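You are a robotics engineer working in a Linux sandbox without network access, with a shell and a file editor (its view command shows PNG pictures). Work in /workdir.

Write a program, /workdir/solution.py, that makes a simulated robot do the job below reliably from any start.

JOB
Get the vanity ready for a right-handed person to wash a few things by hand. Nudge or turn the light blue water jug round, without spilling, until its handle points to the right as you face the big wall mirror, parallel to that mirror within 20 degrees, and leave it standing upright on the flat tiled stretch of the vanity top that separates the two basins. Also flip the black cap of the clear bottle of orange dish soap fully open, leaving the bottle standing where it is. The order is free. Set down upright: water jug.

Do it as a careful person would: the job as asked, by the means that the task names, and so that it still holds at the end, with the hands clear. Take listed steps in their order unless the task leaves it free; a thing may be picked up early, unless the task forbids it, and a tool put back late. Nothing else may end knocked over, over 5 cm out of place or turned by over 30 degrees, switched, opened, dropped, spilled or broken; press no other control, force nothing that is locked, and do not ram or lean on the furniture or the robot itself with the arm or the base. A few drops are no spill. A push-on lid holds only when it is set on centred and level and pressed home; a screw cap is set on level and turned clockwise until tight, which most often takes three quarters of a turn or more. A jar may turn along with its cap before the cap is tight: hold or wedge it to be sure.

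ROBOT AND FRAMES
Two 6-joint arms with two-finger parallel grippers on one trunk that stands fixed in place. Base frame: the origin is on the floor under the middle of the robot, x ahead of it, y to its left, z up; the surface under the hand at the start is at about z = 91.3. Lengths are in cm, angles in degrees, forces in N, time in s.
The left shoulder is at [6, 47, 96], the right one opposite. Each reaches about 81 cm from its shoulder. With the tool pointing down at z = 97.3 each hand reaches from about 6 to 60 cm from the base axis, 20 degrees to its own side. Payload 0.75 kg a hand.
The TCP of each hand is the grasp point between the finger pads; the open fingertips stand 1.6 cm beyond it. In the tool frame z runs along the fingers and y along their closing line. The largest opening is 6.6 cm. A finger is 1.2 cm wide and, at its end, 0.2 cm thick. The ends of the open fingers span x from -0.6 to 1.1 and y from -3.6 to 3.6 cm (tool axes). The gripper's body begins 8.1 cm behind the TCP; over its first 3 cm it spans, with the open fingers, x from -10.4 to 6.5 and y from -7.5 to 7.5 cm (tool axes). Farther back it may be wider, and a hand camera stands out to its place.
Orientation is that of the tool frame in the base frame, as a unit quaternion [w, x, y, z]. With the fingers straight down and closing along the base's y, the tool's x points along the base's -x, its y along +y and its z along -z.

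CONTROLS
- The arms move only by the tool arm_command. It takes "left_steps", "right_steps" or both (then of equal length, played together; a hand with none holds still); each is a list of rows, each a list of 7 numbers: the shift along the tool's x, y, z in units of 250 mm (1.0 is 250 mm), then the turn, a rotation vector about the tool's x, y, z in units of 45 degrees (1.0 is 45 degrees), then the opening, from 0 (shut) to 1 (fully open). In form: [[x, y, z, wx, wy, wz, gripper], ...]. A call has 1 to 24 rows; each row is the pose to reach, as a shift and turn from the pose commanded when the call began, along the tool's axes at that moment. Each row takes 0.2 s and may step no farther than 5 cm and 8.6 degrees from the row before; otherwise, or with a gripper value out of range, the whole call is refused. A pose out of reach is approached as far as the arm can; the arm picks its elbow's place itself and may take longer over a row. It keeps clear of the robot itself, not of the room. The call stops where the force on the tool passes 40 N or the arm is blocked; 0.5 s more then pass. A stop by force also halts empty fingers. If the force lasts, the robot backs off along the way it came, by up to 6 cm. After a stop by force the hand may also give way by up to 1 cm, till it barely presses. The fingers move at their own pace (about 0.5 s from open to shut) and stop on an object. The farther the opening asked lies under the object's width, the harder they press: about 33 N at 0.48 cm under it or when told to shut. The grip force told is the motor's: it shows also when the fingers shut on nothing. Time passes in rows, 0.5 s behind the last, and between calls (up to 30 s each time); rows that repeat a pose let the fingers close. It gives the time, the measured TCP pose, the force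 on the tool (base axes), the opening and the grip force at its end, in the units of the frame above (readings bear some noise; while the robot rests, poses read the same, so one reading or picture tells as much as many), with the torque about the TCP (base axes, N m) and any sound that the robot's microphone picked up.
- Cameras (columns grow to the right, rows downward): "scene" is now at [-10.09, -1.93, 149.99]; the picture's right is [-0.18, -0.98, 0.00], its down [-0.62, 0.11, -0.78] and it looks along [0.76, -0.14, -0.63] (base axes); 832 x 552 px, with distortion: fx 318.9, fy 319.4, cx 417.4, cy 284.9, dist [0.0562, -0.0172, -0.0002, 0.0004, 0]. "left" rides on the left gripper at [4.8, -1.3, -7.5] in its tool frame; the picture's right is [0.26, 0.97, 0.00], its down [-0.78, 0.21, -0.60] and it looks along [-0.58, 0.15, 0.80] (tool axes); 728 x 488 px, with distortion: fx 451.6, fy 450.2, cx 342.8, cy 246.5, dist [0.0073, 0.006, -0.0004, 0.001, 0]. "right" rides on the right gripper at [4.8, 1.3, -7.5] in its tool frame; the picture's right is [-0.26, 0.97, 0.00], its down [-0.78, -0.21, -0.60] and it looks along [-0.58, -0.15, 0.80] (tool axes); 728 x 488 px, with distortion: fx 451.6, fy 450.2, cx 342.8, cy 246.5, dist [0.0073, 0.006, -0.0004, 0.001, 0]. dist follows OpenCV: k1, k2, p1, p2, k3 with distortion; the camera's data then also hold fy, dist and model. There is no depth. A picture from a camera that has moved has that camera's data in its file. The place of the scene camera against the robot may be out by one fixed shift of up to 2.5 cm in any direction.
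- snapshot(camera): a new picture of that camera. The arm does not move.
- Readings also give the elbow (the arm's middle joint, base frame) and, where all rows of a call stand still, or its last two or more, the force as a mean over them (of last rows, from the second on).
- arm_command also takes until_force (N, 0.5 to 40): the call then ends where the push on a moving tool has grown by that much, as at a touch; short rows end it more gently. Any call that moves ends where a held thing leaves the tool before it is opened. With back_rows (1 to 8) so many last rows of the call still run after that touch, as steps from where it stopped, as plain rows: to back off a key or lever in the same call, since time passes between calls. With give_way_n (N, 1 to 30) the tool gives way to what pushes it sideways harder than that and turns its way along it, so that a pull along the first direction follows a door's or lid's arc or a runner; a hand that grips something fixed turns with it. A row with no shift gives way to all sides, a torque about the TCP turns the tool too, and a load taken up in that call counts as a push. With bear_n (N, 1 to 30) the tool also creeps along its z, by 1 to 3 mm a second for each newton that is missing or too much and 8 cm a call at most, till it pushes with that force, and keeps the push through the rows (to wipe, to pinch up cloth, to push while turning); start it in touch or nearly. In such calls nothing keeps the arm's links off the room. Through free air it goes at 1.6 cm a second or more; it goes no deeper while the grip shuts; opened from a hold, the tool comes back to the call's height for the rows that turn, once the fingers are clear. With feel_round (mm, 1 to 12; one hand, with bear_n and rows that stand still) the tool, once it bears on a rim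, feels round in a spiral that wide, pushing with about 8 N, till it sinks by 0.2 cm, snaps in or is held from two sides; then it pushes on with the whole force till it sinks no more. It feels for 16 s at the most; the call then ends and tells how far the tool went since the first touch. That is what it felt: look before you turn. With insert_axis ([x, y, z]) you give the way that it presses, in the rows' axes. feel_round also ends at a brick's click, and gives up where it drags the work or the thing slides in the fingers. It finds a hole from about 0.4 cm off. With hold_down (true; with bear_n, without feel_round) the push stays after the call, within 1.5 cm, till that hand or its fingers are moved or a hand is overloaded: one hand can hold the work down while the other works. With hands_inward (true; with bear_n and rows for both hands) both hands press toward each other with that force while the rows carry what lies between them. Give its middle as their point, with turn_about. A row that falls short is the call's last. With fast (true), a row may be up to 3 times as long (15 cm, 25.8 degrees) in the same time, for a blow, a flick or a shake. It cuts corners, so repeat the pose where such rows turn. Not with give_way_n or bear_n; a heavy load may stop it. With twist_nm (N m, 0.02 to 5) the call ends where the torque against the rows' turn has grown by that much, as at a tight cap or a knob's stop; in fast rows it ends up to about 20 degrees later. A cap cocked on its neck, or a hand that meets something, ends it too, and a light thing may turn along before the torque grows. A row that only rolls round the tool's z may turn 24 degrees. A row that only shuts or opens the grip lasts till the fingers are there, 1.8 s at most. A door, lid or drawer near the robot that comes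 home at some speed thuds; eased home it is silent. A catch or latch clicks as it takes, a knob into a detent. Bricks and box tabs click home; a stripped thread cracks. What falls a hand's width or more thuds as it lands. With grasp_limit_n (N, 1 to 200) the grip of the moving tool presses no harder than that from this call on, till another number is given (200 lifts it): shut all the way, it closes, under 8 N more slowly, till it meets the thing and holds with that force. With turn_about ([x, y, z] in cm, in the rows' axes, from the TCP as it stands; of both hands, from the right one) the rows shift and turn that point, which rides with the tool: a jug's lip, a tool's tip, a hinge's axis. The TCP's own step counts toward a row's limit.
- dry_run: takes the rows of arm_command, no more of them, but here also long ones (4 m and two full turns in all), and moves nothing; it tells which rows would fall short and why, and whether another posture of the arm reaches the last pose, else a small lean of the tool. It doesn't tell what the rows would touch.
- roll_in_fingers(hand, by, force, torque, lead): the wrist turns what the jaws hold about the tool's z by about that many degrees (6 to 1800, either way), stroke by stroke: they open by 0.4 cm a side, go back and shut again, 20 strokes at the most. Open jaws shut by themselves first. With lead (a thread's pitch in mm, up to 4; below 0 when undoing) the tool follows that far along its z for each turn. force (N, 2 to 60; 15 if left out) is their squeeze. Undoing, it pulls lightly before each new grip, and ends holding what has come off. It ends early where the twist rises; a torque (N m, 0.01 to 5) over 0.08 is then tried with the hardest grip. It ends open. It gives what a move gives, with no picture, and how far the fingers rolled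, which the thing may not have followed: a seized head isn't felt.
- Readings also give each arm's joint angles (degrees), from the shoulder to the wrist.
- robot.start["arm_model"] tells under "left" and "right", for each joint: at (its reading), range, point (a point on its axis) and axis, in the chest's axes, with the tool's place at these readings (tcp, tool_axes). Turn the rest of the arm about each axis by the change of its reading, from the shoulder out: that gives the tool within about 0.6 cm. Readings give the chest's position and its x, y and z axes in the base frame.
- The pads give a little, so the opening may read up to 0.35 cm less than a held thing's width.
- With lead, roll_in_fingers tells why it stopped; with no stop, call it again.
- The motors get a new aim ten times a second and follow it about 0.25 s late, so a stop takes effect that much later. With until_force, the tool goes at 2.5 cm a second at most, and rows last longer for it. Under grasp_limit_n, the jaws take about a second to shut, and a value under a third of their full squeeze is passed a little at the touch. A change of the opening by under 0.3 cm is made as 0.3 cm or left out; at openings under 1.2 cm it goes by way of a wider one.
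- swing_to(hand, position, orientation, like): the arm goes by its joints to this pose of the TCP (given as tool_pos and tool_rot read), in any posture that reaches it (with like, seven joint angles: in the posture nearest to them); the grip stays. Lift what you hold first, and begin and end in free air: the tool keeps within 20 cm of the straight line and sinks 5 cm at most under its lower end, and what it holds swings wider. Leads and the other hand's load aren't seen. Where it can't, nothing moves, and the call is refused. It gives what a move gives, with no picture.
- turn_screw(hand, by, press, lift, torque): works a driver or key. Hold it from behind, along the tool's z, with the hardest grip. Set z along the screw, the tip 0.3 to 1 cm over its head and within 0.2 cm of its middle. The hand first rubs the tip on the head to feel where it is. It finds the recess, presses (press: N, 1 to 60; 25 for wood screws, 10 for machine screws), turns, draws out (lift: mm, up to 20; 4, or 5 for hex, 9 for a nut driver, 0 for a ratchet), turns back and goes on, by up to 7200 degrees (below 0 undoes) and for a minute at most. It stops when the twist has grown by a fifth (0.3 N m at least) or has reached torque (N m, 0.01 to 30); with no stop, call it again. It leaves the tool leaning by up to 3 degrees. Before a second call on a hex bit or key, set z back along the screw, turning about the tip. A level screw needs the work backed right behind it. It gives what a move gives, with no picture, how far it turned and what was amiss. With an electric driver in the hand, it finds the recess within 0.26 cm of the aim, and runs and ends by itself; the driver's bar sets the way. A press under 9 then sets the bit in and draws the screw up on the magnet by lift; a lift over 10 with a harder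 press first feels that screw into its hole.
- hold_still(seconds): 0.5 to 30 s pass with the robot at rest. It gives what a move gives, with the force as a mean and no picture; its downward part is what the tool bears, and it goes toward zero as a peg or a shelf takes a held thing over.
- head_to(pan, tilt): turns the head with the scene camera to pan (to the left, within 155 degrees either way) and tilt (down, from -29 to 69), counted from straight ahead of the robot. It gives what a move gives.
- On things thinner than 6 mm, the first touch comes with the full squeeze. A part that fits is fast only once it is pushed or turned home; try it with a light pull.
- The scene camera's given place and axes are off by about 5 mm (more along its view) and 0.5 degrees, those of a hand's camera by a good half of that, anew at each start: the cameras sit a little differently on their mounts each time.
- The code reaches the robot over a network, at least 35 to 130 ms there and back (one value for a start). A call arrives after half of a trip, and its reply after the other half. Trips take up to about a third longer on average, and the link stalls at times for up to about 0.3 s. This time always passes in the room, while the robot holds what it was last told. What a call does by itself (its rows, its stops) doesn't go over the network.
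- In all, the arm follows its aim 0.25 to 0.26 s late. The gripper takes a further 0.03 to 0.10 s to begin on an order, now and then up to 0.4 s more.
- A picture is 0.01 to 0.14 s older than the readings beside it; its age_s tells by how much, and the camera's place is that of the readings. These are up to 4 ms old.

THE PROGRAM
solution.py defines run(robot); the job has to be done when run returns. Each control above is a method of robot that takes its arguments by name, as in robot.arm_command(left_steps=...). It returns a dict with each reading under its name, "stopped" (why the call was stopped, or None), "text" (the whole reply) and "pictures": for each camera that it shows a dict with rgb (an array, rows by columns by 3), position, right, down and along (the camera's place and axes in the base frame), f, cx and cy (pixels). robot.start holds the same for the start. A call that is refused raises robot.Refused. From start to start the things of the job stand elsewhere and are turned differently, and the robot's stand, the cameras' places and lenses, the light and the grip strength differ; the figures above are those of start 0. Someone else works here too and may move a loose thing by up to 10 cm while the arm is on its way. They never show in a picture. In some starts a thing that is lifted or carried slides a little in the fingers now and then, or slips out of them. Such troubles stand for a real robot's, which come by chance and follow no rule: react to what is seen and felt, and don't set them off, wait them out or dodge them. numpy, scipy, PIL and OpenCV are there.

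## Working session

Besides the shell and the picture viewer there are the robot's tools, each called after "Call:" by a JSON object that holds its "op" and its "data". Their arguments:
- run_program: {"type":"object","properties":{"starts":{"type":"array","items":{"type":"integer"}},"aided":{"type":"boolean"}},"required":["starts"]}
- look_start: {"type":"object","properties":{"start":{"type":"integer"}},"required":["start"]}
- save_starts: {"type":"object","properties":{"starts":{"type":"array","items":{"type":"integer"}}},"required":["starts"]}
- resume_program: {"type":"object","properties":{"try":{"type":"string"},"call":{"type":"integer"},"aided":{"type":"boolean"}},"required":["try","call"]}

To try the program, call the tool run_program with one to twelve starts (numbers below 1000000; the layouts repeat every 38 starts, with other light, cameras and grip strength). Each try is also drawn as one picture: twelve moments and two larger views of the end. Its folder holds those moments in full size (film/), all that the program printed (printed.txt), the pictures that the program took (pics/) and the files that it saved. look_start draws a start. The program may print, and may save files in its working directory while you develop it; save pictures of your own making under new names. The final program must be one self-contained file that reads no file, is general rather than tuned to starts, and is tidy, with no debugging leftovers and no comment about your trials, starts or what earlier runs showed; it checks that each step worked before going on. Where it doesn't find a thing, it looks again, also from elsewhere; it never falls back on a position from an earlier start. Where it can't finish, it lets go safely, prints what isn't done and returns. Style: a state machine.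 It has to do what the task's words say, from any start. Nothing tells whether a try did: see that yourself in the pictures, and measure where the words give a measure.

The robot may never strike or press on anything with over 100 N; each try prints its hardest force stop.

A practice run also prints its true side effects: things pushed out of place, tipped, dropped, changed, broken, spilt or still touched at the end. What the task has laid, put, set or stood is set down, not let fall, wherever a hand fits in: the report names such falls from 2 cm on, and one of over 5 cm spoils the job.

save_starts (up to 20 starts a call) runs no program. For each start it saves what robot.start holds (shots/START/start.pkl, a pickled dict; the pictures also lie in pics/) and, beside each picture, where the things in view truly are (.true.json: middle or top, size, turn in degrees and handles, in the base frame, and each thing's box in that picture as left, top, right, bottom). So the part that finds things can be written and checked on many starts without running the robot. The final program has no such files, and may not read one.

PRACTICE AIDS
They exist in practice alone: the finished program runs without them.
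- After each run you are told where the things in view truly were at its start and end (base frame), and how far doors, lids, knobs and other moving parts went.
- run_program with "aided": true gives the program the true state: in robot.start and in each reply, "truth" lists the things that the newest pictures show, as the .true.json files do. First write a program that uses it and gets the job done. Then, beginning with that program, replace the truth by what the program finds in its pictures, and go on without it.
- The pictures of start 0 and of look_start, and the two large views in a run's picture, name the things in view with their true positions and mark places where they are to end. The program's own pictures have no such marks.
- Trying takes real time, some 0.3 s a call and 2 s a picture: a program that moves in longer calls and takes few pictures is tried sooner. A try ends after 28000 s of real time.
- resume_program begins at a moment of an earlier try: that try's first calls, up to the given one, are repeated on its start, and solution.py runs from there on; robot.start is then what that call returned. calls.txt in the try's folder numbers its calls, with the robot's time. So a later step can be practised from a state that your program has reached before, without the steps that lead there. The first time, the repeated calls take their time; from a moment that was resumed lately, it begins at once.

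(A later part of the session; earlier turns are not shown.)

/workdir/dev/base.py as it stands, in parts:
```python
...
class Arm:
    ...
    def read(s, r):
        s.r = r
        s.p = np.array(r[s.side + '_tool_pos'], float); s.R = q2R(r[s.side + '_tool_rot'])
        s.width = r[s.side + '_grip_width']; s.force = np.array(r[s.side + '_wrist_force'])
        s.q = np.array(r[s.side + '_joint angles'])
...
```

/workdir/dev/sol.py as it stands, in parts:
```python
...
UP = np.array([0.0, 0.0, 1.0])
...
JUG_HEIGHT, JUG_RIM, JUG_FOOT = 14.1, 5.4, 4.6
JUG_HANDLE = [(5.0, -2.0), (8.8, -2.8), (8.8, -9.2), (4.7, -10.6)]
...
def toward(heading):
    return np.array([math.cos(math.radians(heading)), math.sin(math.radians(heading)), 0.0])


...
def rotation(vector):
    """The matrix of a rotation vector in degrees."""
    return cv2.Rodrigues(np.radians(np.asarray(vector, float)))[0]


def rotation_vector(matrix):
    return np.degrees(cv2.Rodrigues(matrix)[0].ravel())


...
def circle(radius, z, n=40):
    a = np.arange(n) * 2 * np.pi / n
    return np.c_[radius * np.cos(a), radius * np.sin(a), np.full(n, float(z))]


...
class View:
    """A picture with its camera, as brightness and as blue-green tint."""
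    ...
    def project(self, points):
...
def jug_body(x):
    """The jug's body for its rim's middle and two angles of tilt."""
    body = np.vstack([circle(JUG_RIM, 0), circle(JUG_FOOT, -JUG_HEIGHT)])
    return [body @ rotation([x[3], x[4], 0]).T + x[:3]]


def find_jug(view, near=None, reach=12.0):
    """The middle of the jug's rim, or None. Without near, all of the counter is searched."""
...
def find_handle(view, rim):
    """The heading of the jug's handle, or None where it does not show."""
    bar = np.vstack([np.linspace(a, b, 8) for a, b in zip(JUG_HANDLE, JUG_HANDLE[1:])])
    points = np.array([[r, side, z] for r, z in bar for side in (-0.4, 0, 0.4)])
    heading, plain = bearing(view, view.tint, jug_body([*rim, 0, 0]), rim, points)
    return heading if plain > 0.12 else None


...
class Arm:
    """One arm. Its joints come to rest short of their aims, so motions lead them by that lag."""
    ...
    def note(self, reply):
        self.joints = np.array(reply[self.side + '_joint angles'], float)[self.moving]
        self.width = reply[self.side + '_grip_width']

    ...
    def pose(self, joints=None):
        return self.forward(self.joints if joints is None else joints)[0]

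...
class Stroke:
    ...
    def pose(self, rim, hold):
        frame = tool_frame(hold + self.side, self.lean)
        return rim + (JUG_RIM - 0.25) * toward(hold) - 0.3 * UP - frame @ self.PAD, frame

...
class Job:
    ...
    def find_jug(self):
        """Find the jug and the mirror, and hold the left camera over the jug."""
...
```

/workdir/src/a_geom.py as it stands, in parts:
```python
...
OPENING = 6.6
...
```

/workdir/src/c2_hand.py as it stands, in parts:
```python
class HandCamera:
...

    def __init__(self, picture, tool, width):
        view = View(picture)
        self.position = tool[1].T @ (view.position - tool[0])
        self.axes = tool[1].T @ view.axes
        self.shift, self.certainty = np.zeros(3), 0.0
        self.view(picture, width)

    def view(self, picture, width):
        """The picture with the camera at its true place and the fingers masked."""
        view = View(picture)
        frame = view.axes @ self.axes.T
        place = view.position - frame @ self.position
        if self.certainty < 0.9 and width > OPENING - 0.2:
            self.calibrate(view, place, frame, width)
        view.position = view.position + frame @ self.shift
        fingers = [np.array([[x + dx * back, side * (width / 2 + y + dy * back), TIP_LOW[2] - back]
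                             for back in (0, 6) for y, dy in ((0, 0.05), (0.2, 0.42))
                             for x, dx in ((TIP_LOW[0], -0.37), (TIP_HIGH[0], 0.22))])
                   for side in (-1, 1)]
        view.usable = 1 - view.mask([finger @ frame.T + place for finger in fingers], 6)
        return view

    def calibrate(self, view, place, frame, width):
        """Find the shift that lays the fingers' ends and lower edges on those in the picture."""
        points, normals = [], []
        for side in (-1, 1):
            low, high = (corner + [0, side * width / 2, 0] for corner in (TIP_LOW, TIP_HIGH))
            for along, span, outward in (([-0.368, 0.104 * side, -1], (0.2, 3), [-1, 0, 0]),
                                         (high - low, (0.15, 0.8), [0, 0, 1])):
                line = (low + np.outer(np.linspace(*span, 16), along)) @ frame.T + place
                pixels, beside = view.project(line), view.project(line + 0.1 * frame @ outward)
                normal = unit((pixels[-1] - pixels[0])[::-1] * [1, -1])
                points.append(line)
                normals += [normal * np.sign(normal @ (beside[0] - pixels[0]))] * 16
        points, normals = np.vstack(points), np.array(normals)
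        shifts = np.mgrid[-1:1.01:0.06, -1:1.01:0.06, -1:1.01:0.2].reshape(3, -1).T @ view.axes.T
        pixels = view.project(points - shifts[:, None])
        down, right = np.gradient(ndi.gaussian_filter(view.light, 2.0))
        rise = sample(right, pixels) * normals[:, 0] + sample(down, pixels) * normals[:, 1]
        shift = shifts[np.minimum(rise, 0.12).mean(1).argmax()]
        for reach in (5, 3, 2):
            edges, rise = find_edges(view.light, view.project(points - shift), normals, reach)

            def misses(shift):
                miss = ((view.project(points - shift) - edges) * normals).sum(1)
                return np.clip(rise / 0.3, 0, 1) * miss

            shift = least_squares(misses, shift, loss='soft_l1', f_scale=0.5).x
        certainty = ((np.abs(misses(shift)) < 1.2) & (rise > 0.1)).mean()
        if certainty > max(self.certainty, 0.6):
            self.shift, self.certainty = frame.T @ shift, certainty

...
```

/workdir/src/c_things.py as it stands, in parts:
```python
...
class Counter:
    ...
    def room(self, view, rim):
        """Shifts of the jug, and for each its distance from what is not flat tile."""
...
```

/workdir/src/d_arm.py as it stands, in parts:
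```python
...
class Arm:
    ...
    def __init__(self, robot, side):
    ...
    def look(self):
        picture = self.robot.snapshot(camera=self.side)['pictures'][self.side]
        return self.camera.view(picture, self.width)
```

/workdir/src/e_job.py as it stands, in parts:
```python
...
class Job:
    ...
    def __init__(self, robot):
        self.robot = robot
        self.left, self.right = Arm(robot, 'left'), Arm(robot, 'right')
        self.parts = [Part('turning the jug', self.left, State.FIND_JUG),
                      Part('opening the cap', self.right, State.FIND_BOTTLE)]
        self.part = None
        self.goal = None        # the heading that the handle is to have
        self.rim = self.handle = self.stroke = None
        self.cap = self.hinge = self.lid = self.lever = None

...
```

```bash
cd /workdir; cat dev/build.sh; cat dev/tv1.py; cat dev/tv2.py; ls shots | head -50; python3 -c "
import pickle
s=pickle.load(open('shots/0/start.pkl','rb'))
for k,v in s.items():
    if k=='pictures':
        for c,p in v.items(): print(c,{a:b for a,b in p.items() if a!='rgb'})
    elif k!='text': print(k,v)
"
```

```text
#!/bin/bash
cd /workdir/src; cat a_geom.py b_view.py c_things.py c2_hand.py d_arm.py d2_moves.py e_job.py > /workdir/dev/sol.py
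cp /workdir/dev/sol.py /workdir/solution.py
for f in "$@"; do cat /workdir/dev/$f >> /workdir/solution.py; done
import json,pickle,time,sys
for f in ('a_geom','b_view','c_things'): exec(open(f'/workdir/src/{f}.py').read())
from PIL import Image
np.set_printoptions(precision=1,suppress=True)
_fit=fit_outline; last={}
def fit_outline(*a,**k):
    r=_fit(*a,**k); last['fit']=r; return r
_best=best_of
def best_of(s,p):
    r=_best(s,p); last['score']=r[0]
    far=np.linalg.norm(p-r[1],axis=-1)>10; last['second']=s[far].max() if far.any() else 0
    return r
_b=bearing
def bearing(*a):
    r=_b(*a); last['b']=r; return r
ims=[]
for s in range(38):
    st=pickle.load(open(f'/workdir/shots/{s}/start.pkl','rb')); v=View(st['pictures']['scene'])
    T={t['name']:t for t in json.load(open(f'/workdir/shots/{s}/pics/000_scene.true.json'))['things']}
    j=T['water jug']; jt=np.array(j['centre'])-1.6*toward(j['yaw']); jt[2]=105.4; bt=np.array(T['dish soap bottle']['centre'])+9.5*UP
    t0=time.time(); c=find_jug(v); a=(round(last['score'],3),round(last['second'],3),round(last['fit'][1],2)); h=find_handle(v,c) if c is not None else None
    b=find_bottle(v); C=Counter(v); f=C.facing(); room=C.room()
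    print(s,'jug',None if c is None else c-jt,*a,'yaw',j['yaw'],None if h is None else wrap(h-j['yaw']),round(last['b'][1],2),'| bottle',None if b is None else b-bt,round(last['score'],3),round(last['second'],3),'| face',f,round(time.time()-t0,1))
    im=np.clip(np.exp(C.light)*1.3,0,255)[...,None].repeat(3,2); im[room==0]=im[room==0]*.5+[120,0,0]; im[room>10]=im[room>10]*.5+[0,100,0]
    im=np.ascontiguousarray(im.astype('uint8'))
    if c is not None: cv2.circle(im,(int((c[1]+50)*2),int((c[0]-10)*2)),10,(0,0,255))
    ims.append(im[::-1,::-1])
ims+= [ims[0]*0]*4
Image.fromarray(np.vstack([np.hstack(ims[i:i+7]) for i in range(0,42,7)])).save('/workdir/view/a.png')
import json,pickle,time,sys
import sol; from sol import *
from PIL import Image
np.set_printoptions(precision=2,suppress=True)
class R: pass
for s in range(38):
    r=R(); r.start=pickle.load(open(f'/workdir/shots/{s}/start.pkl','rb')); t0=time.time()
    A=[Arm(r,k) for k in ('left','right')]
    print(s,*[f'{a.camera.position} {a.camera.axes[:,2]} shift {a.camera.shift} {a.camera.certainty:.2f} |' for a in A],round(time.time()-t0,1))
0
1
10
11
12
13
14
15
16
17
18
19
2
20
21
22
23
24
25
26
27
28
29
3
30
31
32
33
34
35
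36
37
4
5
6
7
8
9
stopped None
time_s 0.0
left_tool_pos [30.04, 47.05, 115.84]
left_tool_rot [-0.003, 0.001, 1.0, 0.0]
left_wrist_force [-1.8, -0.2, -0.2]
left_torque [-0.03, 0.04, -0.01]
left_grip_width 6.61
left_grasp_force 0.0
left_joint angles [-0.1, -19.3, 0.0, 90.8, 0.0, 108.8, -0.2]
left_elbow [1.7, 47.01, 126.3]
right_tool_pos [30.02, -46.98, 115.85]
right_tool_rot [-0.003, 0.0, 1.0, 0.001]
right_wrist_force [0.8, 0.7, 0.1]
right_torque [0.03, -0.05, 0.01]
right_grip_width 6.61
right_grasp_force 0.1
right_joint angles [0.0, -19.3, 0.0, 90.7, 0.1, 108.9, 0.0]
right_elbow [1.69, -47.0, 126.29]
chest position [-0.0, 0.01, 96.0]
chest axes [[1.0, 0.0, 0.0], [0.0, 1.0, 0.0], [0.0, 0.0, 1.0]]
head pan, tilt [-10.3, 39.0]
scene {'position': array([-10.09,  -1.93, 149.99]), 'right': array([-0.179 , -0.9838,  0.    ]), 'down': array([-0.6188,  0.1126, -0.7774]), 'along': array([ 0.7648, -0.1392, -0.629 ]), 'f': 318.9, 'cx': 417.4, 'cy': 284.9, 'fy': 319.4, 'dist': array([ 0.0562, -0.0172, -0.0002,  0.0004,  0.    ]), 'model': 'radial', 'age_s': 0.038}
right {'position': array([ 25.34, -45.72, 123.42]), 'right': array([ 2.552e-01,  9.668e-01, -1.000e-04]), 'down': array([ 0.78  , -0.2057,  0.591 ]), 'along': array([ 0.5714, -0.151 , -0.8067]), 'f': 451.6, 'cx': 342.8, 'cy': 246.5, 'fy': 450.2, 'dist': array([ 0.0073,  0.006 , -0.0004,  0.001 ,  0.    ]), 'model': 'radial', 'age_s': 0.022}
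left {'position': array([ 25.18,  45.77, 123.26]), 'right': array([-0.2559,  0.9667,  0.0015]), 'down': array([0.779 , 0.2053, 0.5924]), 'along': array([ 0.5723,  0.1528, -0.8057]), 'f': 451.6, 'cx': 342.8, 'cy': 246.5, 'fy': 450.2, 'dist': array([ 0.0073,  0.006 , -0.0004,  0.001 ,  0.    ]), 'model': 'radial', 'age_s': 0.04}
arm_model {'left': {'at': [-0.1, -19.33, 0.0, 90.8, 0.05, 108.84, -0.2], 'range': [[-175.0, 175.0], [-104.0, 70.0], [0.0, 0.0], [2.0, 178.0], [-175.0, 175.0], [-105.0, 126.0], [-175.0, 175.0]], 'point': [[6.0, 47.0, -4.8], [6.0, 47.0, 0.0], [6.0, 47.0, 0.0], [1.69, 46.99, 30.28], [20.65, 47.03, 36.64], [30.13, 47.04, 39.81], [30.08, 47.03, 29.34]], 'axis': [[0.0, 0.0, -1.0], [-0.0017, 1.0, 0.0], [0.0, 0.0, 0.0], [-0.0017, 1.0, 0.0], [-0.9481, -0.0016, -0.3178], [-0.0015, 1.0, -0.0008], [0.0055, 0.0008, 1.0]], 'slides': [False, False, False, False, False, False, False], 'tcp': [30.03, 47.03, 19.84], 'tool_axes': [[-1.0, 0.0012, 0.0047], [0.0012, 1.0, -0.0008], [-0.0047, -0.0008, -1.0]]}, 'right': {'at': [0.01, -19.26, 0.0, 90.72, 0.06, 108.94, -0.01], 'range': [[-175.0, 175.0], [-104.0, 70.0], [0.0, 0.0], [2.0, 178.0], [-175.0, 175.0], [-105.0, 126.0], [-175.0, 175.0]], 'point': [[6.0, -47.0, -4.81], [6.0, -47.0, 0.0], [6.0, -47.0, 0.0], [1.72, -47.0, 30.28], [20.69, -47.0, 36.65], [30.17, -47.0, 39.83], [30.09, -46.98, 29.35]], 'axis': [[0.0, 0.0, 1.0], [-0.0002, 1.0, 0.0], [0.0, 0.0, 0.0], [-0.0002, 1.0, 0.0], [0.9481, 0.0002, 0.3181], [-0.0006, 1.0, 0.0011], [-0.0068, 0.0011, -1.0]], 'slides': [False, False, False, False, False, False, False], 'tcp': [30.04, -46.97, 19.85], 'tool_axes': [[-1.0, 0.0001, 0.0061], [0.0001, 1.0, 0.0011], [-0.0061, 0.0011, -1.0]]}}
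```

```bash
cd /workdir/dev; bash build.sh; cat > tv3.py <<'E'
import pickle,sys
from sol import *
np.set_printoptions(precision=3,suppress=True,linewidth=200)
class R: pass
def qmat(q):
    from scipy.spatial.transform import Rotation as Ro
    return Ro.from_quat([q[1],q[2],q[3],q[0]]).as_matrix()
for run in ('014_start0','015_start0'):
    log=pickle.load(open(f'/workdir/runs/{run}/log.pkl','rb'))
    r=R(); r.start=pickle.load(open('/workdir/shots/0/start.pkl','rb'))
    A={k:Arm(r,k) for k in ('left','right')}
    for tag,rep in [('start',r.start)]+log:
        for side,p in rep.get('pictures',{}).items():
            if side=='scene': continue
            a=A[side]; 
            if side+'_joint angles' not in rep: print(tag,'no joints',list(rep)); continue
            a.note(rep); P,F=a.pose(); v=View(p)
            P2,F2=np.array(rep[side+'_tool_pos']),qmat(rep[side+'_tool_rot'])
            print(run,tag,side,'FK',F.T@(v.position-P),rotation_vector(F.T@v.axes@a.camera.axes.T),'read',F2.T@(v.position-P2),rotation_vector(F2.T@v.axes@a.camera.axes.T),'FK-read',P-P2)
E
python3 tv3.py
```

```text
014_start0 start right FK [ 4.737  1.243 -7.521] [ 0.038  0.1   -0.007] read [ 4.725  1.275 -7.539] [0.052 0.006 0.006] FK-read [0.024 0.029 0.027]
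014_start0 start left FK [ 4.907 -1.291 -7.411] [0.047 0.01  0.016] read [ 4.902 -1.29  -7.391] [ 0.046 -0.075 -0.046] FK-read [ 0.014  0.007 -0.013]
far no joints ['stopped', 'text', 'taken', 'truth', 'pictures', 'width']
near no joints ['stopped', 'text', 'taken', 'truth', 'pictures', 'width']
near no joints ['stopped', 'text', 'taken', 'truth', 'pictures', 'width']
shut no joints ['stopped', 'text', 'taken', 'truth', 'pictures']
turned no joints ['stopped', 'text', 'taken', 'truth', 'pictures']
open no joints ['stopped', 'text', 'taken', 'truth', 'pictures']
ajar no joints ['stopped', 'text', 'taken', 'truth', 'pictures', 'width']
before push no joints ['stopped', 'text', 'taken', 'truth', 'pictures']
pushed no joints ['stopped', 'text', 'taken', 'truth', 'pictures']
pushed no joints ['stopped', 'text', 'taken', 'truth', 'pictures']
pushed no joints ['stopped', 'text', 'taken', 'truth', 'pictures']
open no joints ['stopped', 'text', 'taken', 'truth', 'pictures']
side no joints ['stopped', 'text', 'taken', 'truth', 'pictures']
side no joints ['stopped', 'text', 'taken', 'truth', 'pictures']
015_start0 start right FK [ 4.737  1.243 -7.521] [ 0.038  0.1   -0.007] read [ 4.725  1.275 -7.539] [0.052 0.006 0.006] FK-read [0.024 0.029 0.027]
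015_start0 start left FK [ 4.907 -1.291 -7.411] [0.047 0.01  0.016] read [ 4.902 -1.29  -7.391] [ 0.046 -0.075 -0.046] FK-read [ 0.014  0.007 -0.013]
over0 no joints ['stopped', 'text', 'taken', 'truth', 'pictures']
over1 no joints ['stopped', 'text', 'taken', 'truth', 'pictures']
pre8 no joints ['stopped', 'text', 'taken', 'truth', 'pictures']
pre4 no joints ['stopped', 'text', 'taken', 'truth', 'pictures']
in no joints ['stopped', 'text', 'taken', 'truth', 'pictures']
shut no joints ['stopped', 'text', 'taken', 'truth', 'pictures']
turned no joints ['stopped', 'text', 'taken', 'truth', 'pictures']
after no joints ['stopped', 'text', 'taken', 'truth', 'pictures']
```

```bash
cd /workdir/dev; python3 tv2.py; python3 - <<'E'
import pickle
log=pickle.load(open('/workdir/runs/014_start0/log.pkl','rb'))
print(log[0][1]['text']); print(log[0][1]['taken'])
E
cat /workdir/runs/014_start0/calls.txt | head -20
```

```text
0 [ 4.88 -1.28 -7.4 ] [-0.58  0.15  0.8 ] shift [-0.09  0.04 -0.17] 0.98 | [ 4.75  1.25 -7.54] [-0.58 -0.15  0.8 ] shift [-0.24 -0.17  0.11] 1.00 | 1.0
1 [ 4.84 -1.21 -7.36] [-0.58  0.15  0.8 ] shift [ 0.08 -0.16  0.14] 1.00 | [ 4.84  1.21 -7.51] [-0.58 -0.15  0.8 ] shift [-0.05 -0.07  0.21] 1.00 | 0.8
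2 [ 4.81 -1.2  -7.4 ] [-0.58  0.15  0.8 ] shift [-0.13 -0.11  0.27] 1.00 | [ 4.87  1.21 -7.51] [-0.58 -0.15  0.8 ] shift [-0.18 -0.33  0.  ] 0.95 | 0.8
3 [ 4.86 -1.21 -7.38] [-0.58  0.15  0.8 ] shift [ 0.26 -0.07 -0.14] 0.98 | [ 4.84  1.23 -7.51] [-0.58 -0.15  0.8 ] shift [-0.04 -0.02  0.24] 1.00 | 0.9
4 [ 4.77 -1.26 -7.38] [-0.58  0.15  0.8 ] shift [ 0.19 -0.18 -0.83] 1.00 | [ 4.91  1.27 -7.52] [-0.58 -0.15  0.8 ] shift [-0.33 -0.25  0.31] 1.00 | 0.8
5 [ 4.86 -1.33 -7.4 ] [-0.58  0.15  0.8 ] shift [-0.3   0.08 -0.  ] 0.97 | [ 4.75  1.3  -7.52] [-0.58 -0.15  0.8 ] shift [0.29 0.22 0.17] 1.00 | 0.8
6 [ 4.74 -1.26 -7.4 ] [-0.58  0.15  0.8 ] shift [-0.38  0.13  0.37] 1.00 | [ 4.87  1.31 -7.53] [-0.58 -0.15  0.8 ] shift [-0.32 -0.    0.19] 1.00 | 0.8
7 [ 4.76 -1.34 -7.39] [-0.58  0.15  0.8 ] shift [-0.57  0.19  0.03] 0.83 | [ 4.85  1.36 -7.54] [-0.58 -0.15  0.8 ] shift [-0.13  0.1  -0.06] 1.00 | 0.8
8 [ 4.88 -1.27 -7.38] [-0.58  0.15  0.8 ] shift [-0.3  -0.31  0.6 ] 1.00 | [ 4.74  1.24 -7.55] [-0.58 -0.15  0.8 ] shift [ 0.5  -0.09 -0.08] 1.00 | 0.9
9 [ 4.85 -1.24 -7.41] [-0.58  0.15  0.8 ] shift [ 0.09  0.5  -0.2 ] 1.00 | [ 4.83  1.2  -7.53] [-0.58 -0.15  0.8 ] shift [-0.5  -0.03  0.13] 1.00 | 0.9
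10 [ 4.85 -1.19 -7.39] [-0.58  0.15  0.8 ] shift [ 0.11  0.11 -0.07] 0.95 | [ 4.83  1.22 -7.53] [-0.58 -0.15  0.8 ] shift [ 0.19  0.01 -0.26] 1.00 | 0.8
11 [ 4.81 -1.23 -7.44] [-0.58  0.15  0.8 ] shift [ 0.29  0.22 -0.55] 1.00 | [ 4.86  1.25 -7.53] [-0.58 -0.15  0.8 ] shift [ 0.38  0.35 -0.25] 1.00 | 0.8
12 [ 4.88 -1.27 -7.4 ] [-0.58  0.15  0.8 ] shift [-0.19 -0.01 -0.17] 0.98 | [ 4.84  1.22 -7.5 ] [-0.58 -0.15  0.8 ] shift [-0.53  0.14 -0.12] 0.98 | 0.8
13 [ 4.75 -1.32 -7.3 ] [-0.58  0.15  0.8 ] shift [ 0.6  -0.38 -0.6 ] 1.00 | [ 4.81  1.37 -7.55] [-0.58 -0.15  0.8 ] shift [-0.17 -0.09 -0.28] 1.00 | 0.8
14 [ 4.76 -1.3  -7.39] [-0.58  0.15  0.8 ] shift [-0.39  0.11  0.07] 1.00 | [ 4.86  1.35 -7.56] [-0.58 -0.15  0.8 ] shift [0.19 0.21 0.04] 1.00 | 0.9
15 [ 4.74 -1.21 -7.37] [-0.58  0.15  0.8 ] shift [-0.17 -0.19 -0.17] 0.98 | [ 4.89  1.23 -7.53] [-0.58 -0.15  0.8 ] shift [-0.14  0.12  0.21] 1.00 | 0.9
16 [ 4.81 -1.33 -7.38] [-0.58  0.15  0.8 ] shift [ 0.24  0.17 -0.19] 1.00 | [ 4.82  1.36 -7.53] [-0.58 -0.15  0.8 ] shift [ 0.08  0.13 -0.17] 0.91 | 0.8
17 [ 4.76 -1.21 -7.35] [-0.58  0.15  0.8 ] shift [-0.21 -0.17 -0.24] 0.97 | [ 4.9   1.27 -7.53] [-0.58 -0.15  0.8 ] shift [-0.43  0.    0.37] 1.00 | 0.8
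18 [ 4.79 -1.19 -7.37] [-0.58  0.15  0.8 ] shift [-0.01 -0.21  0.21] 1.00 | [ 4.91  1.25 -7.51] [-0.58 -0.15  0.8 ] shift [ 0.1  -0.05  0.01] 1.00 | 0.8
19 [ 4.79 -1.31 -7.38] [-0.58  0.15  0.8 ] shift [-0.3   0.13  0.11] 1.00 | [ 4.88  1.33 -7.49] [-0.58 -0.15  0.8 ] shift [ 0.06 -0.02 -0.1 ] 1.00 | 0.6
20 [ 4.77 -1.28 -7.38] [-0.58  0.15  0.8 ] shift [-0.28 -0.19 -0.02] 1.00 | [ 4.87  1.35 -7.52] [-0.58 -0.15  0.8 ] shift [ 0.41  0.11 -0.19] 0.97 | 1.0
21 [ 4.86 -1.34 -7.38] [-0.58  0.15  0.8 ] shift [-0.23 -0.14 -0.05] 0.72 | [ 4.75  1.33 -7.55] [-0.58 -0.15  0.8 ] shift [-0.09 -0.11 -0.11] 1.00 | 1.0
22 [ 4.8  -1.31 -7.39] [-0.58  0.15  0.8 ] shift [-0.14  0.41 -0.18] 0.98 | [ 4.86  1.35 -7.53] [-0.58 -0.15  0.8 ] shift [-0.27 -0.08  0.26] 1.00 | 1.0
23 [ 4.76 -1.25 -7.37] [-0.58  0.15  0.8 ] shift [-0.16  0.18  0.34] 1.00 | [ 4.88  1.26 -7.5 ] [-0.58 -0.15  0.8 ] shift [ 0.04  0.23 -0.15] 1.00 | 0.9
24 [ 4.74 -1.31 -7.36] [-0.58  0.15  0.8 ] shift [-0.15  0.46  0.25] 0.94 | [ 4.88  1.33 -7.53] [-0.58 -0.15  0.8 ] shift [-0.15 -0.02 -0.07] 0.95 | 0.9
25 [ 4.78 -1.22 -7.38] [-0.58  0.15  0.8 ] shift [-0.5  -0.03  0.11] 1.00 | [ 4.85  1.23 -7.51] [-0.58 -0.15  0.8 ] shift [-0.65  0.03  0.28] 1.00 | 0.7
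26 [ 4.81 -1.31 -7.4 ] [-0.58  0.15  0.8 ] shift [ 0.14 -0.15 -0.75] 1.00 | [ 4.84  1.34 -7.52] [-0.58 -0.15  0.8 ] shift [-0.32 -0.2  -0.11] 1.00 | 0.9
27 [ 4.79 -1.22 -7.37] [-0.58  0.15  0.8 ] shift [-0.   0.1  0. ] 1.00 | [ 4.92  1.23 -7.52] [-0.58 -0.15  0.8 ] shift [-0.11  0.15 -0.48] 0.98 | 0.9
28 [ 4.82 -1.3  -7.38] [-0.58  0.15  0.8 ] shift [0.11 0.21 0.06] 1.00 | [ 4.78  1.35 -7.53] [-0.58 -0.15  0.8 ] shift [-0.08  0.01  0.18] 1.00 | 0.8
29 [ 4.82 -1.35 -7.38] [-0.58  0.15  0.8 ] shift [ 0.12  0.27 -0.29] 1.00 | [ 4.76  1.34 -7.57] [-0.58 -0.15  0.8 ] shift [0.34 0.03 0.15] 1.00 | 0.9
30 [ 4.89 -1.26 -7.36] [-0.58  0.15  0.8 ] shift [-0.04  0.04 -0.01] 0.94 | [ 4.77  1.22 -7.53] [-0.58 -0.15  0.8 ] shift [-0.04  0.11  0.37] 0.84 | 0.8
31 [ 4.79 -1.26 -7.38] [-0.58  0.15  0.8 ] shift [-0.03 -0.12  0.11] 1.00 | [ 4.9   1.3  -7.52] [-0.58 -0.15  0.8 ] shift [-0.33 -0.06 -0.16] 0.98 | 0.9
32 [ 4.84 -1.21 -7.4 ] [-0.58  0.15  0.8 ] shift [-0.08  0.07 -0.15] 0.97 | [ 4.86  1.24 -7.5 ] [-0.58 -0.15  0.8 ] shift [ 0.38  0.12 -0.59] 1.00 | 0.8
33 [ 4.83 -1.22 -7.34] [-0.58  0.15  0.8 ] shift [-0.07 -0.14  0.1 ] 1.00 | [ 4.83  1.21 -7.52] [-0.58 -0.15  0.8 ] shift [-0.14 -0.06 -0.21] 1.00 | 0.8
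34 [ 4.77 -1.29 -7.35] [-0.58  0.15  0.8 ] shift [-0.4   0.22  0.12] 1.00 | [ 4.89  1.33 -7.54] [-0.58 -0.15  0.8 ] shift [-0.47 -0.42  0.38] 1.00 | 0.8
35 [ 4.8  -1.34 -7.39] [-0.58  0.15  0.8 ] shift [-0.05  0.31  0.13] 1.00 | [ 4.8   1.34 -7.52] [-0.58 -0.15  0.8 ] shift [-0.04 -0.05 -0.11] 1.00 | 0.8
36 [ 4.81 -1.32 -7.41] [-0.58  0.15  0.8 ] shift [-0.36  0.01 -0.08] 1.00 | [ 4.82  1.31 -7.53] [-0.58 -0.15  0.8 ] shift [0.12 0.1  0.1 ] 0.98 | 0.8
37 [ 4.82 -1.34 -7.4 ] [-0.58  0.15  0.8 ] shift [-0.35 -0.08 -0.  ] 0.77 | [ 4.78  1.34 -7.52] [-0.58 -0.15  0.8 ] shift [0.35 0.1  0.03] 1.00 | 0.8
time_s: 2.9
left_tool_pos: [30.04, 47.05, 115.85]
left_tool_rot: [-0.003, 0.0, 1.0, -0.001]
left_wrist_force: [-0.6, -0.7, -2.2]
left_torque: [0.03, -0.23, 0.06]
left_grip_width: 6.61
left_grasp_force: 0.0
left_joint angles: [-0.1, -19.3, 0.0, 90.8, 0.1, 108.9, -0.2]
left_elbow: [1.7, 47.01, 126.3]
right_tool_pos: [50.89, -30.11, 116.53]
right_tool_rot: [0.294, -0.231, 0.925, 0.072]
right_wrist_force: [-15.1, -4.5, -9.0]
right_torque: [-0.24, 0.37, 0.01]
right_grip_width: 6.61
right_grasp_force: 0.1
right_joint angles: [18.4, 2.8, 0.0, 73.4, 5.8, 69.1, -10.1]
right_elbow: [13.0, -44.7, 125.72]
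right joints allow a turn about the tool's z of: [180.0, -160.0]
chest position: [-0.0, 0.01, 96.0]
chest axes: [[1.0, 0.0, 0.0], [0.0, 1.0, 0.0], [0.0, 0.0, 1.0]]
head pan, tilt: [-10.3, 39.0]
1 2.9 s arm_command
2 3.0 s snapshot
3 8.9 s arm_command
4 9.0 s snapshot
5 10.5 s arm_command
6 12.9 s arm_command
7 13.0 s snapshot
8 14.9 s arm_command
9 16.1 s arm_command
10 17.6 s arm_command
11 19.6 s arm_command
12 21.4 s arm_command
13 21.5 s snapshot
14 22.5 s arm_command
15 23.6 s arm_command
16 24.8 s arm_command
17 25.8 s arm_command
18 26.8 s arm_command
19 27.8 s arm_command
20 27.9 s snapshotTraceback (most recent call last):
  File "<stdin>", line 3, in <module>
KeyError: 'taken'
```

```bash
cd /workdir/dev; cat > tv3.py <<'E'
import pickle,sys
from sol import *
np.set_printoptions(precision=3,suppress=True,linewidth=200)
class R: pass
for run in ('012_start0','013_start0','014_start0','015_start0'):
    log=pickle.load(open(f'/workdir/runs/{run}/log.pkl','rb'))
    r=R(); r.start=pickle.load(open('/workdir/shots/0/start.pkl','rb'))
    A={k:Arm(r,k) for k in ('left','right')}
    shown=False
    for tag,rep in log:
        if 'left_joint angles' in rep:
            for a in A.values(): a.note(rep)
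        for side,p in rep.get('pictures',{}).items():
            if not shown: print(rep['text'],rep.get('taken')); shown=True
            if side=='scene': continue
            a=A[side]; P,F=a.pose(); v=View(p)
            print(run,tag,side,'FK',F.T@(v.position-P),rotation_vector(F.T@v.axes@a.camera.axes.T))
E
python3 tv3.py
```

```text
taken 
012_start0 far right FK [ 4.758  1.244 -7.513] [-0.109 -0.022  0.044]
012_start0 near right FK [ 4.898  1.353 -7.479] [ 0.079 -0.058  0.083]
012_start0 near right FK [ 4.891  1.358 -7.451] [ 0.088 -0.04   0.052]
012_start0 near right FK [ 4.875  1.343 -7.406] [ 0.134 -0.111  0.127]
012_start0 shut right FK [ 4.976  1.356 -7.488] [0.118 0.021 0.112]
012_start0 turned right FK [ 4.965  1.35  -7.494] [ 0.026 -0.141  0.189]
012_start0 turned right FK [ 4.901  1.357 -7.492] [ 0.124 -0.112  0.013]
012_start0 turned right FK [ 4.938  1.325 -7.543] [ 0.133 -0.001  0.016]
012_start0 open right FK [ 4.88   1.365 -7.482] [ 0.14  -0.135  0.103]
taken 
013_start0 far right FK [ 4.736  1.234 -7.554] [-0.085 -0.102  0.047]
013_start0 near right FK [ 4.878  1.396 -7.45 ] [ 0.056 -0.076  0.157]
013_start0 near right FK [ 4.913  1.362 -7.48 ] [ 0.063 -0.018  0.071]
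013_start0 near right FK [ 4.9    1.287 -7.466] [ 0.182 -0.079  0.102]
013_start0 shut right FK [ 4.932  1.398 -7.507] [ 0.084 -0.056  0.086]
013_start0 turned right FK [ 4.915  1.382 -7.507] [ 0.083 -0.054  0.098]
013_start0 open right FK [ 4.939  1.376 -7.54 ] [0.128 0.001 0.057]
013_start0 ajar right FK [ 4.936  1.346 -7.508] [0.14  0.007 0.071]
013_start0 before push right FK [ 4.907  1.36  -7.5  ] [ 0.116 -0.019  0.027]
013_start0 pushed right FK [ 4.87   1.396 -7.455] [ 0.079 -0.152  0.087]
013_start0 pushed right FK [ 4.905  1.384 -7.491] [ 0.115 -0.038  0.162]
013_start0 pushed right FK [ 4.874  1.381 -7.438] [ 0.1   -0.141  0.109]
013_start0 open right FK [ 4.904  1.341 -7.525] [ 0.114 -0.002  0.032]
013_start0 side right FK [ 4.841  1.369 -7.497] [ 0.206 -0.055  0.005]
013_start0 side right FK [ 4.883  1.353 -7.519] [ 0.111 -0.038  0.109]
taken 
014_start0 far right FK [ 4.738  1.191 -7.522] [-0.004 -0.076  0.036]
014_start0 near right FK [ 4.913  1.318 -7.447] [ 0.109 -0.062  0.034]
014_start0 near right FK [ 4.845  1.316 -7.423] [ 0.162 -0.13   0.067]
014_start0 shut right FK [ 4.896  1.34  -7.455] [ 0.134 -0.073  0.06 ]
014_start0 turned right FK [ 4.913  1.332 -7.511] [ 0.156 -0.03   0.015]
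014_start0 open right FK [ 4.876  1.388 -7.483] [ 0.123 -0.112  0.091]
014_start0 ajar right FK [ 4.879  1.338 -7.504] [ 0.191  0.01  -0.078]
014_start0 before push right FK [ 4.898  1.366 -7.457] [ 0.163 -0.048  0.116]
014_start0 pushed right FK [ 4.942  1.303 -7.491] [ 0.164 -0.042 -0.014]
014_start0 pushed right FK [ 4.921  1.359 -7.499] [ 0.088 -0.04   0.027]
014_start0 pushed right FK [ 4.9    1.383 -7.487] [ 0.07  -0.132  0.099]
014_start0 open right FK [ 4.891  1.375 -7.511] [ 0.086 -0.092  0.118]
014_start0 side right FK [ 4.876  1.353 -7.5  ] [0.191 0.015 0.059]
014_start0 side right FK [ 4.865  1.343 -7.491] [0.236 0.035 0.099]
taken 
015_start0 over0 left FK [ 4.845 -1.347 -7.394] [0.063 0.028 0.025]
015_start0 over1 left FK [ 4.831 -1.325 -7.372] [ 0.09  -0.043 -0.043]
015_start0 pre8 left FK [ 4.871 -1.38  -7.414] [0.076 0.018 0.06 ]
015_start0 pre4 left FK [ 4.865 -1.295 -7.416] [ 0.05  -0.025 -0.008]
015_start0 in left FK [ 4.871 -1.34  -7.395] [ 0.066  0.014 -0.015]
015_start0 shut left FK [ 4.863 -1.342 -7.331] [0.103 0.038 0.014]
015_start0 turned left FK [ 4.802 -1.244 -7.381] [ 0.029 -0.166 -0.025]
015_start0 after left FK [ 4.81  -1.224 -7.391] [ 0.057 -0.075  0.004]
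```

```bash
cd /workdir/src; python3 - <<'E'
import re
s=open('c2_hand.py').read()
old=s[s.index('    def __init__(self, picture, tool, width):'):s.index('        fingers = [np.array')]
new='''    def __init__(self, picture, tool, width):
        view = View(picture)
        self.position = tool[1].T @ (view.position - tool[0])
        self.axes = tool[1].T @ view.axes
        self.certainty = 0.0
        self.view(picture, tool, width)

    def view(self, picture, tool, width):
        """The picture as taken at this pose of the tool, with the fingers masked."""
        view, (place, frame) = View(picture), tool
        view.position, view.axes = place + frame @ self.position, frame @ self.axes
        if self.certainty < 0.9 and width > OPENING - 0.2:
            self.calibrate(view, place, frame, width)
            view.position = place + frame @ self.position
'''
s=s.replace(old,new)
s=s.replace("            self.shift, self.certainty = frame.T @ shift, certainty","            self.position, self.certainty = self.position + frame.T @ shift, certainty")
open('c2_hand.py','w').write(s)
s=open('d_arm.py').read()
s=s.replace("return self.camera.view(picture, self.width)","return self.camera.view(picture, self.pose(), self.width)")
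open('d_arm.py','w').write(s)
s=open('e_job.py').read()
s=s.replace("self.cap = self.hinge = self.lid = self.lever = None","self.cap = self.hinge = self.lid = self.lever = self.push = None")
open('e_job.py','w').write(s)
E
cd ../dev; bash build.sh; sed -i 's/ shift {a.camera.shift}//' tv2.py
python3 - <<'E'
s=open('/workdir/dev/tv1.py').read()
s=s.replace("room=C.room()","room=C.room(v,c)[1]")
open('/workdir/dev/tv1.py','w').write(s)
E
python3 tv1.py
```

```text
0 jug [-1.1  0.1  0.8] 0.087 0.032 0.67 yaw 104.0 4.0 0.51 | bottle [-1.3  1.7  0. ] 0.249 0.022 | face 0.0 0.8
1 jug [0.8 1.1 1.1] 0.08 0.03 0.99 yaw -160.0 None 0.0 | bottle [1.7 1.2 0. ] 0.269 0.033 | face 0.0 0.9
2 jug [1.1 1.5 0.9] 0.096 0.034 0.77 yaw 171.0 None 0.07 | bottle [0.2 2.7 0. ] 0.264 0.02 | face 0.0 1.0
3 jug [-0.8  1.4  1.2] 0.083 0.031 0.72 yaw -13.0 None 0.06 | bottle [-0.3  1.7  0. ] 0.263 0.033 | face -1.0 1.1
4 jug [2.3 0.6 1.2] 0.075 0.027 0.56 yaw -138.0 None 0.07 | bottle [2.2 0.7 0. ] 0.28 0.023 | face 0.0 0.9
5 jug [-1.3 -1.5  0.8] 0.077 0.02 0.71 yaw 62.0 4.0 0.17 | bottle [-1.3  0.7  0. ] 0.274 0.026 | face 0.0 0.8
6 jug [ 0.6 -0.9  0.7] 0.074 0.034 0.78 yaw 116.0 0.0 0.5 | bottle [-0.3  0.2  0. ] 0.259 0.026 | face -1.0 0.9
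7 jug [ 2.  -0.2  1.5] 0.079 0.034 0.85 yaw -145.0 None 0.02 | bottle [ 2.2 -1.3  0. ] 0.256 0.03 | face 0.0 0.7
8 jug [-1.8 -0.1  1.8] 0.085 0.026 0.73 yaw -25.0 None 0.12 | bottle [ 0.2 -0.8  0. ] 0.262 0.039 | face 0.0 1.0
9 jug [0.5 2.7 1.5] 0.076 0.03 0.62 yaw -36.0 -4.0 0.18 | bottle [2.2 1.7 0. ] 0.253 0.032 | face 0.0 1.0
10 jug [0.8 0.4 1.2] 0.075 0.028 0.9 yaw 145.0 -1.0 0.42 | bottle [1.2 1.2 0. ] 0.271 0.029 | face 0.0 0.9
11 jug [-1.1  0.5  1.2] 0.09 0.033 0.76 yaw 19.0 None 0.0 | bottle [0.2 1.7 0. ] 0.275 0.028 | face 0.0 0.8
12 jug [-0.9  0.3  1.2] 0.098 0.035 0.84 yaw 19.0 None 0.0 | bottle [0.2 0.7 0. ] 0.265 0.032 | face 0.0 0.7
13 jug [-1.  -0.8  2.1] 0.087 0.032 0.89 yaw -4.0 None 0.0 | bottle [ 0.7 -0.8  0. ] 0.265 0.034 | face -1.0 1.0
14 jug [ 1.3 -2.1  1.6] 0.077 0.038 0.88 yaw 135.0 1.0 0.35 | bottle [ 2.2 -1.3  0. ] 0.286 0.032 | face 0.0 1.0
15 jug [1.3 0.9 0.9] 0.081 0.03 0.82 yaw -49.0 -5.0 0.29 | bottle [1.7 1.2 0. ] 0.278 0.026 | face 0.0 1.0
16 jug [ 0.2 -2.8  1. ] 0.081 0.031 0.87 yaw 89.0 5.0 0.56 | bottle [ 0.7 -1.3  0. ] 0.271 0.042 | face 0.0 0.8
17 jug [-0.   0.6  1.4] 0.087 0.034 0.71 yaw -22.0 None 0.09 | bottle [0.7 0.7 0. ] 0.268 0.027 | face 0.0 0.7
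18 jug [-0.3  0.8  2.1] 0.095 0.027 0.82 yaw 25.0 None 0.0 | bottle [1.7 1.7 0. ] 0.258 0.023 | face 0.0 0.7
19 jug [ 1.3 -0.5  1.6] 0.069 0.034 0.76 yaw -138.0 None 0.04 | bottle [ 1.7 -0.8  0. ] 0.265 0.036 | face -1.0 0.8
20 jug [ 1.1 -1.5  1.4] 0.076 0.03 0.79 yaw 85.0 5.0 0.51 | bottle [ 2.2 -0.8  0. ] 0.276 0.029 | face 0.0 0.7
21 jug [ 0.7 -1.   1.4] 0.075 0.03 0.81 yaw 129.0 -1.0 0.43 | bottle [ 1.2 -0.8  0. ] 0.239 0.031 | face 0.0 0.7
22 jug [ 0.8 -1.8  0.9] 0.078 0.036 0.68 yaw 92.0 4.0 0.66 | bottle [ 1.7 -0.3  0. ] 0.283 0.04 | face 0.0 1.0
23 jug [0.3 0.7 1. ] 0.072 0.029 0.72 yaw -22.0 -2.0 0.29 | bottle [1.2 0.7 0. ] 0.272 0.03 | face 0.0 0.9
24 jug [ 0.4 -1.3  1.4] 0.09 0.023 0.85 yaw 11.0 None 0.0 | bottle [ 1.2 -0.3  0. ] 0.294 0.034 | face -1.0 0.9
25 jug [1.6 1.4 1.8] 0.068 0.036 0.69 yaw -130.0 0.0 0.32 | bottle [2.7 0.7 0. ] 0.277 0.032 | face 0.0 1.1
26 jug [ 0.9 -2.5  1.1] 0.07 0.032 0.65 yaw 87.0 5.0 0.59 | bottle [ 1.7 -1.8  0. ] 0.275 0.027 | face 0.0 0.8
27 jug [0.8 0.5 1.1] 0.072 0.029 0.84 yaw 57.0 3.0 0.27 | bottle [1.2 1.7 0. ] 0.269 0.032 | face 0.0 1.0
28 jug [ 0.8 -0.8  1.9] 0.075 0.033 0.92 yaw -176.0 None 0.0 | bottle [ 1.7 -0.8  0. ] 0.26 0.025 | face 0.0 0.9
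29 jug [-1.3 -1.6  1.3] 0.07 0.028 0.65 yaw 29.0 None 0.0 | bottle [-0.8 -0.8  0. ] 0.273 0.03 | face -1.0 1.0
30 jug [-1.3  0.3  1. ] 0.071 0.034 0.89 yaw 135.0 -1.0 0.35 | bottle [-1.3  1.2  0. ] 0.261 0.029 | face 0.0 0.9
31 jug [ 1.6 -1.   1.5] 0.077 0.033 0.95 yaw 170.0 None 0.02 | bottle [ 1.7 -0.3  0. ] 0.289 0.036 | face -1.0 0.8
32 jug [0.7 1.4 0.7] 0.082 0.033 0.87 yaw 126.0 0.0 0.4 | bottle [-0.3  3.2  0. ] 0.261 0.027 | face 0.0 1.0
33 jug [-0.8  1.6  2.6] 0.073 0.035 0.67 yaw -5.0 None 0.0 | bottle [2.7 1.2 0. ] 0.269 0.038 | face 0.0 1.0
34 jug [ 1.8 -0.7  0.8] 0.066 0.027 0.69 yaw -34.0 -2.0 0.31 | bottle [ 2.7 -0.3  0. ] 0.272 0.023 | face 0.0 0.9
35 jug [-1.7 -1.6  1.6] 0.079 0.032 0.9 yaw 2.0 None 0.0 | bottle [ 1.2 -1.3  0. ] 0.287 0.035 | face 0.0 1.0
36 jug [ 0.4 -1.7  0.7] 0.082 0.042 0.87 yaw 163.0 -1.0 0.3 | bottle [-0.3 -0.3  0. ] 0.282 0.042 | face 0.0 0.8
37 jug [-0.9 -1.1  0.7] 0.084 0.03 0.9 yaw 76.0 6.0 0.48 | bottle [-0.8  0.7  0. ] 0.275 0.024 | face 0.0 1.1
```

View /workdir/view/a.png

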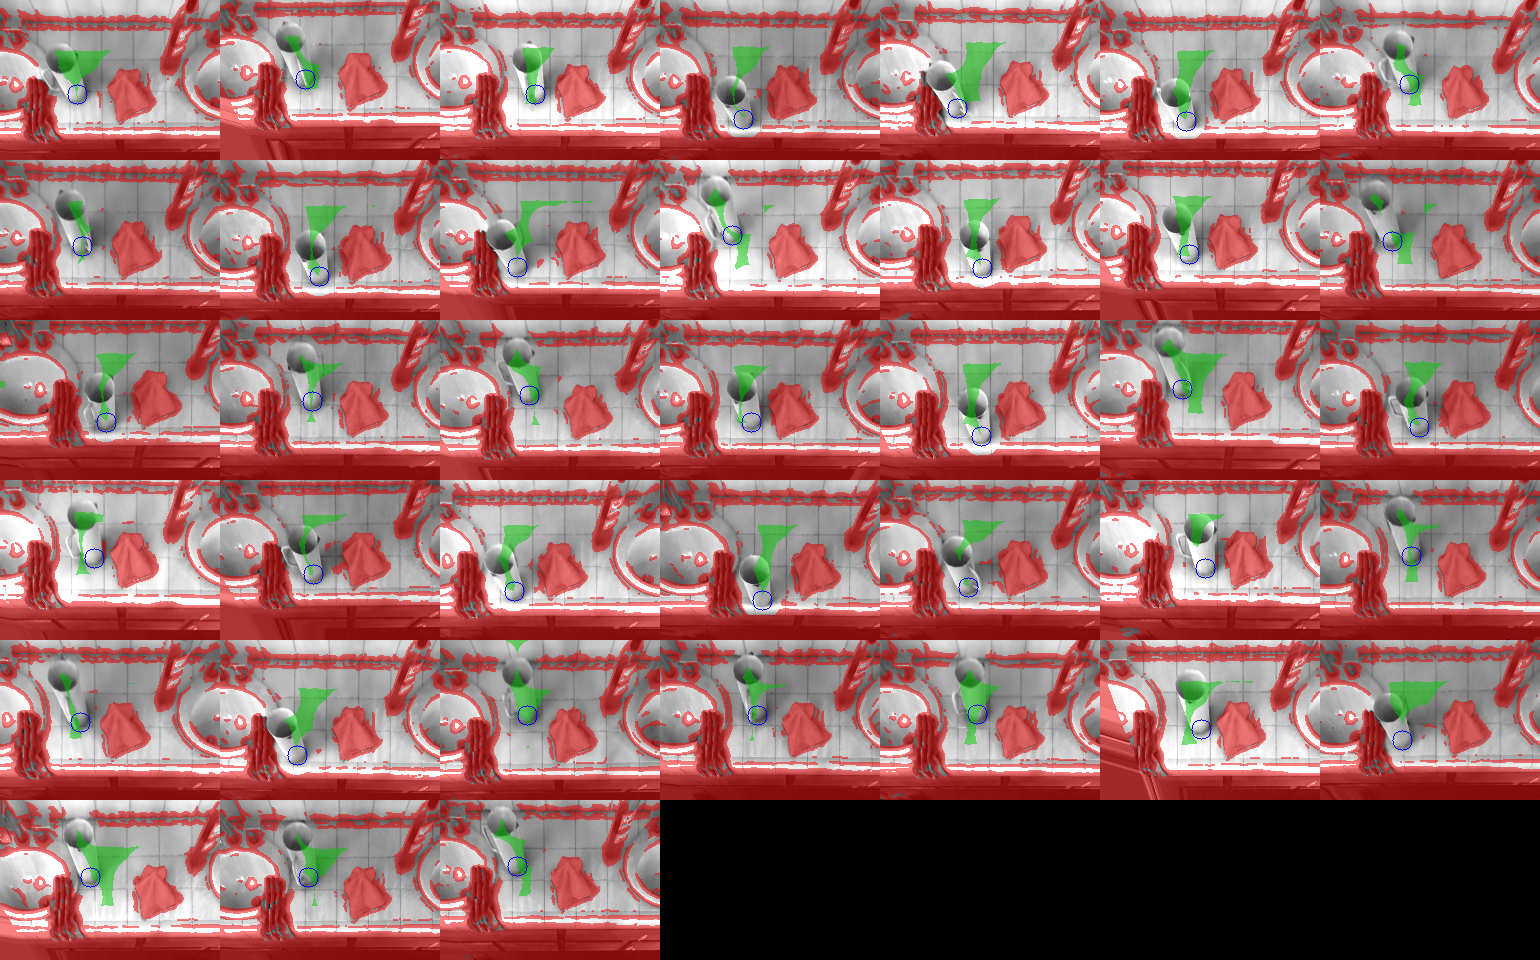

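```bash
cd /workdir/dev; cat > tv4.py <<'E'
import pickle,sys,time
import sol
from sol import *
from PIL import Image
np.set_printoptions(precision=2,suppress=True,linewidth=200)
class R: pass
_fit=sol.fit_outline; last={}
def fo(*a,**k):
    r=_fit(*a,**k); last['fit']=r; return r
sol.fit_outline=fo
_b=sol.bearing
def be(*a):
    r=_b(*a); last['b']=r; return r
sol.bearing=be
def draw(p,v,parts,extra=()):
    im=p['rgb'].copy(); im[v.usable==0]//=2
    for part in parts: cv2.polylines(im,[cv2.convexHull((v.project(part)*16).astype('int32'))],True,(255,0,0),1,cv2.LINE_AA,4)
    for e in extra: cv2.polylines(im,[(v.project(e)*16).astype('int32')],False,(255,255,0),1,cv2.LINE_AA,4)
    return im
ims=[]
log=pickle.load(open(f'/workdir/runs/015_start0/log.pkl','rb'))
r=R(); r.start=pickle.load(open('/workdir/shots/0/start.pkl','rb'))
a=Arm(r,'left')
for tag,rep in log:
    if 'left_joint angles' in rep: a.note(rep)
    p=rep.get('pictures',{}).get('left')
    if p is None: continue
    v=a.camera.view(p,a.pose(),a.width)
    j=[t for t in rep['truth'] if t['name']=='water jug'][0]
    jt=np.array(j['centre'])-1.6*toward(j['yaw']); jt[2]=105.4
    t0=time.time(); c=find_jug(v,jt+[1,-1,0],4 if 'pre' in tag else 8); h=None if c is None else find_handle(v,c)
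    print(tag,None if c is None else c-jt,last['fit'],h,j['yaw'],last.get('b'),round(time.time()-t0,1))
    x=last['fit'][0]
    ex=[] if h is None else [np.array([[r_,0,z] for r_,z in JUG_HANDLE])@rotation(h*UP).T+c]
    ims.append(draw(p,v,jug_body(x),ex+[circle(JUG_RIM,0)+x[:3]]))
ims=ims[:4]+ims[-1:]+[ims[0]*0]
Image.fromarray(np.vstack([np.hstack(ims[i:i+2]) for i in range(0,6,2)])).save('/workdir/view/a.png')
E
python3 tv4.py
```

```text
over0 [0.94 1.08 1.06] (array([ 44.73,  22.33, 106.46,   1.76,  -2.76]), np.float64(0.6022099447513812)) 104.0 104.0 (np.float64(104.0), np.float32(0.6776321)) 0.1
over1 [0.84 0.73 0.86] (array([ 44.63,  21.98, 106.26,   3.12,  -2.5 ]), np.float64(0.6039603960396039)) 104.0 104.0 (np.float64(104.0), np.float32(0.6232328)) 0.2
pre8 [ 0.94 -0.59  0.06] (array([ 44.73,  20.66, 105.46,   1.79,  -2.96]), np.float64(0.9432624113475178)) None 104.0 (np.float64(88.0), np.float32(0.0035943894)) 0.2
pre4 [ 0.58 -0.58  0.07] (array([ 44.37,  20.67, 105.47,   4.27,  -2.11]), np.float64(0.7322654462242564)) None 104.0 (np.float64(88.0), np.float32(0.008261395)) 0.3
in [ 0.25 -0.72 -0.21] (array([ 44.03,  20.53, 105.19,   4.52,  -1.49]), np.float64(0.5232558139534884)) None 104.0 (np.float64(-16.0), np.float32(0.037123106)) 0.5
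shut None (array([ 47.04,  20.58, 103.41,  -2.77, -15.37]), np.float64(0.35)) None 101.0 (np.float64(-16.0), np.float32(0.037123106)) 0.4
turned [-1.8   1.58 -0.19] (array([ 40.91,  21.77, 105.21,   1.31,   5.47]), np.float64(0.5121875964208578)) None -94.0 (np.float64(18.0), np.float32(0.044825517)) 0.4
after [0.81 0.52 1.2 ] (array([ 37.77,  21.12, 106.6 ,   2.46,  -1.29]), np.float64(0.6959706959706959)) None -92.0 (np.float64(-104.0), np.float32(0.0)) 0.3
```

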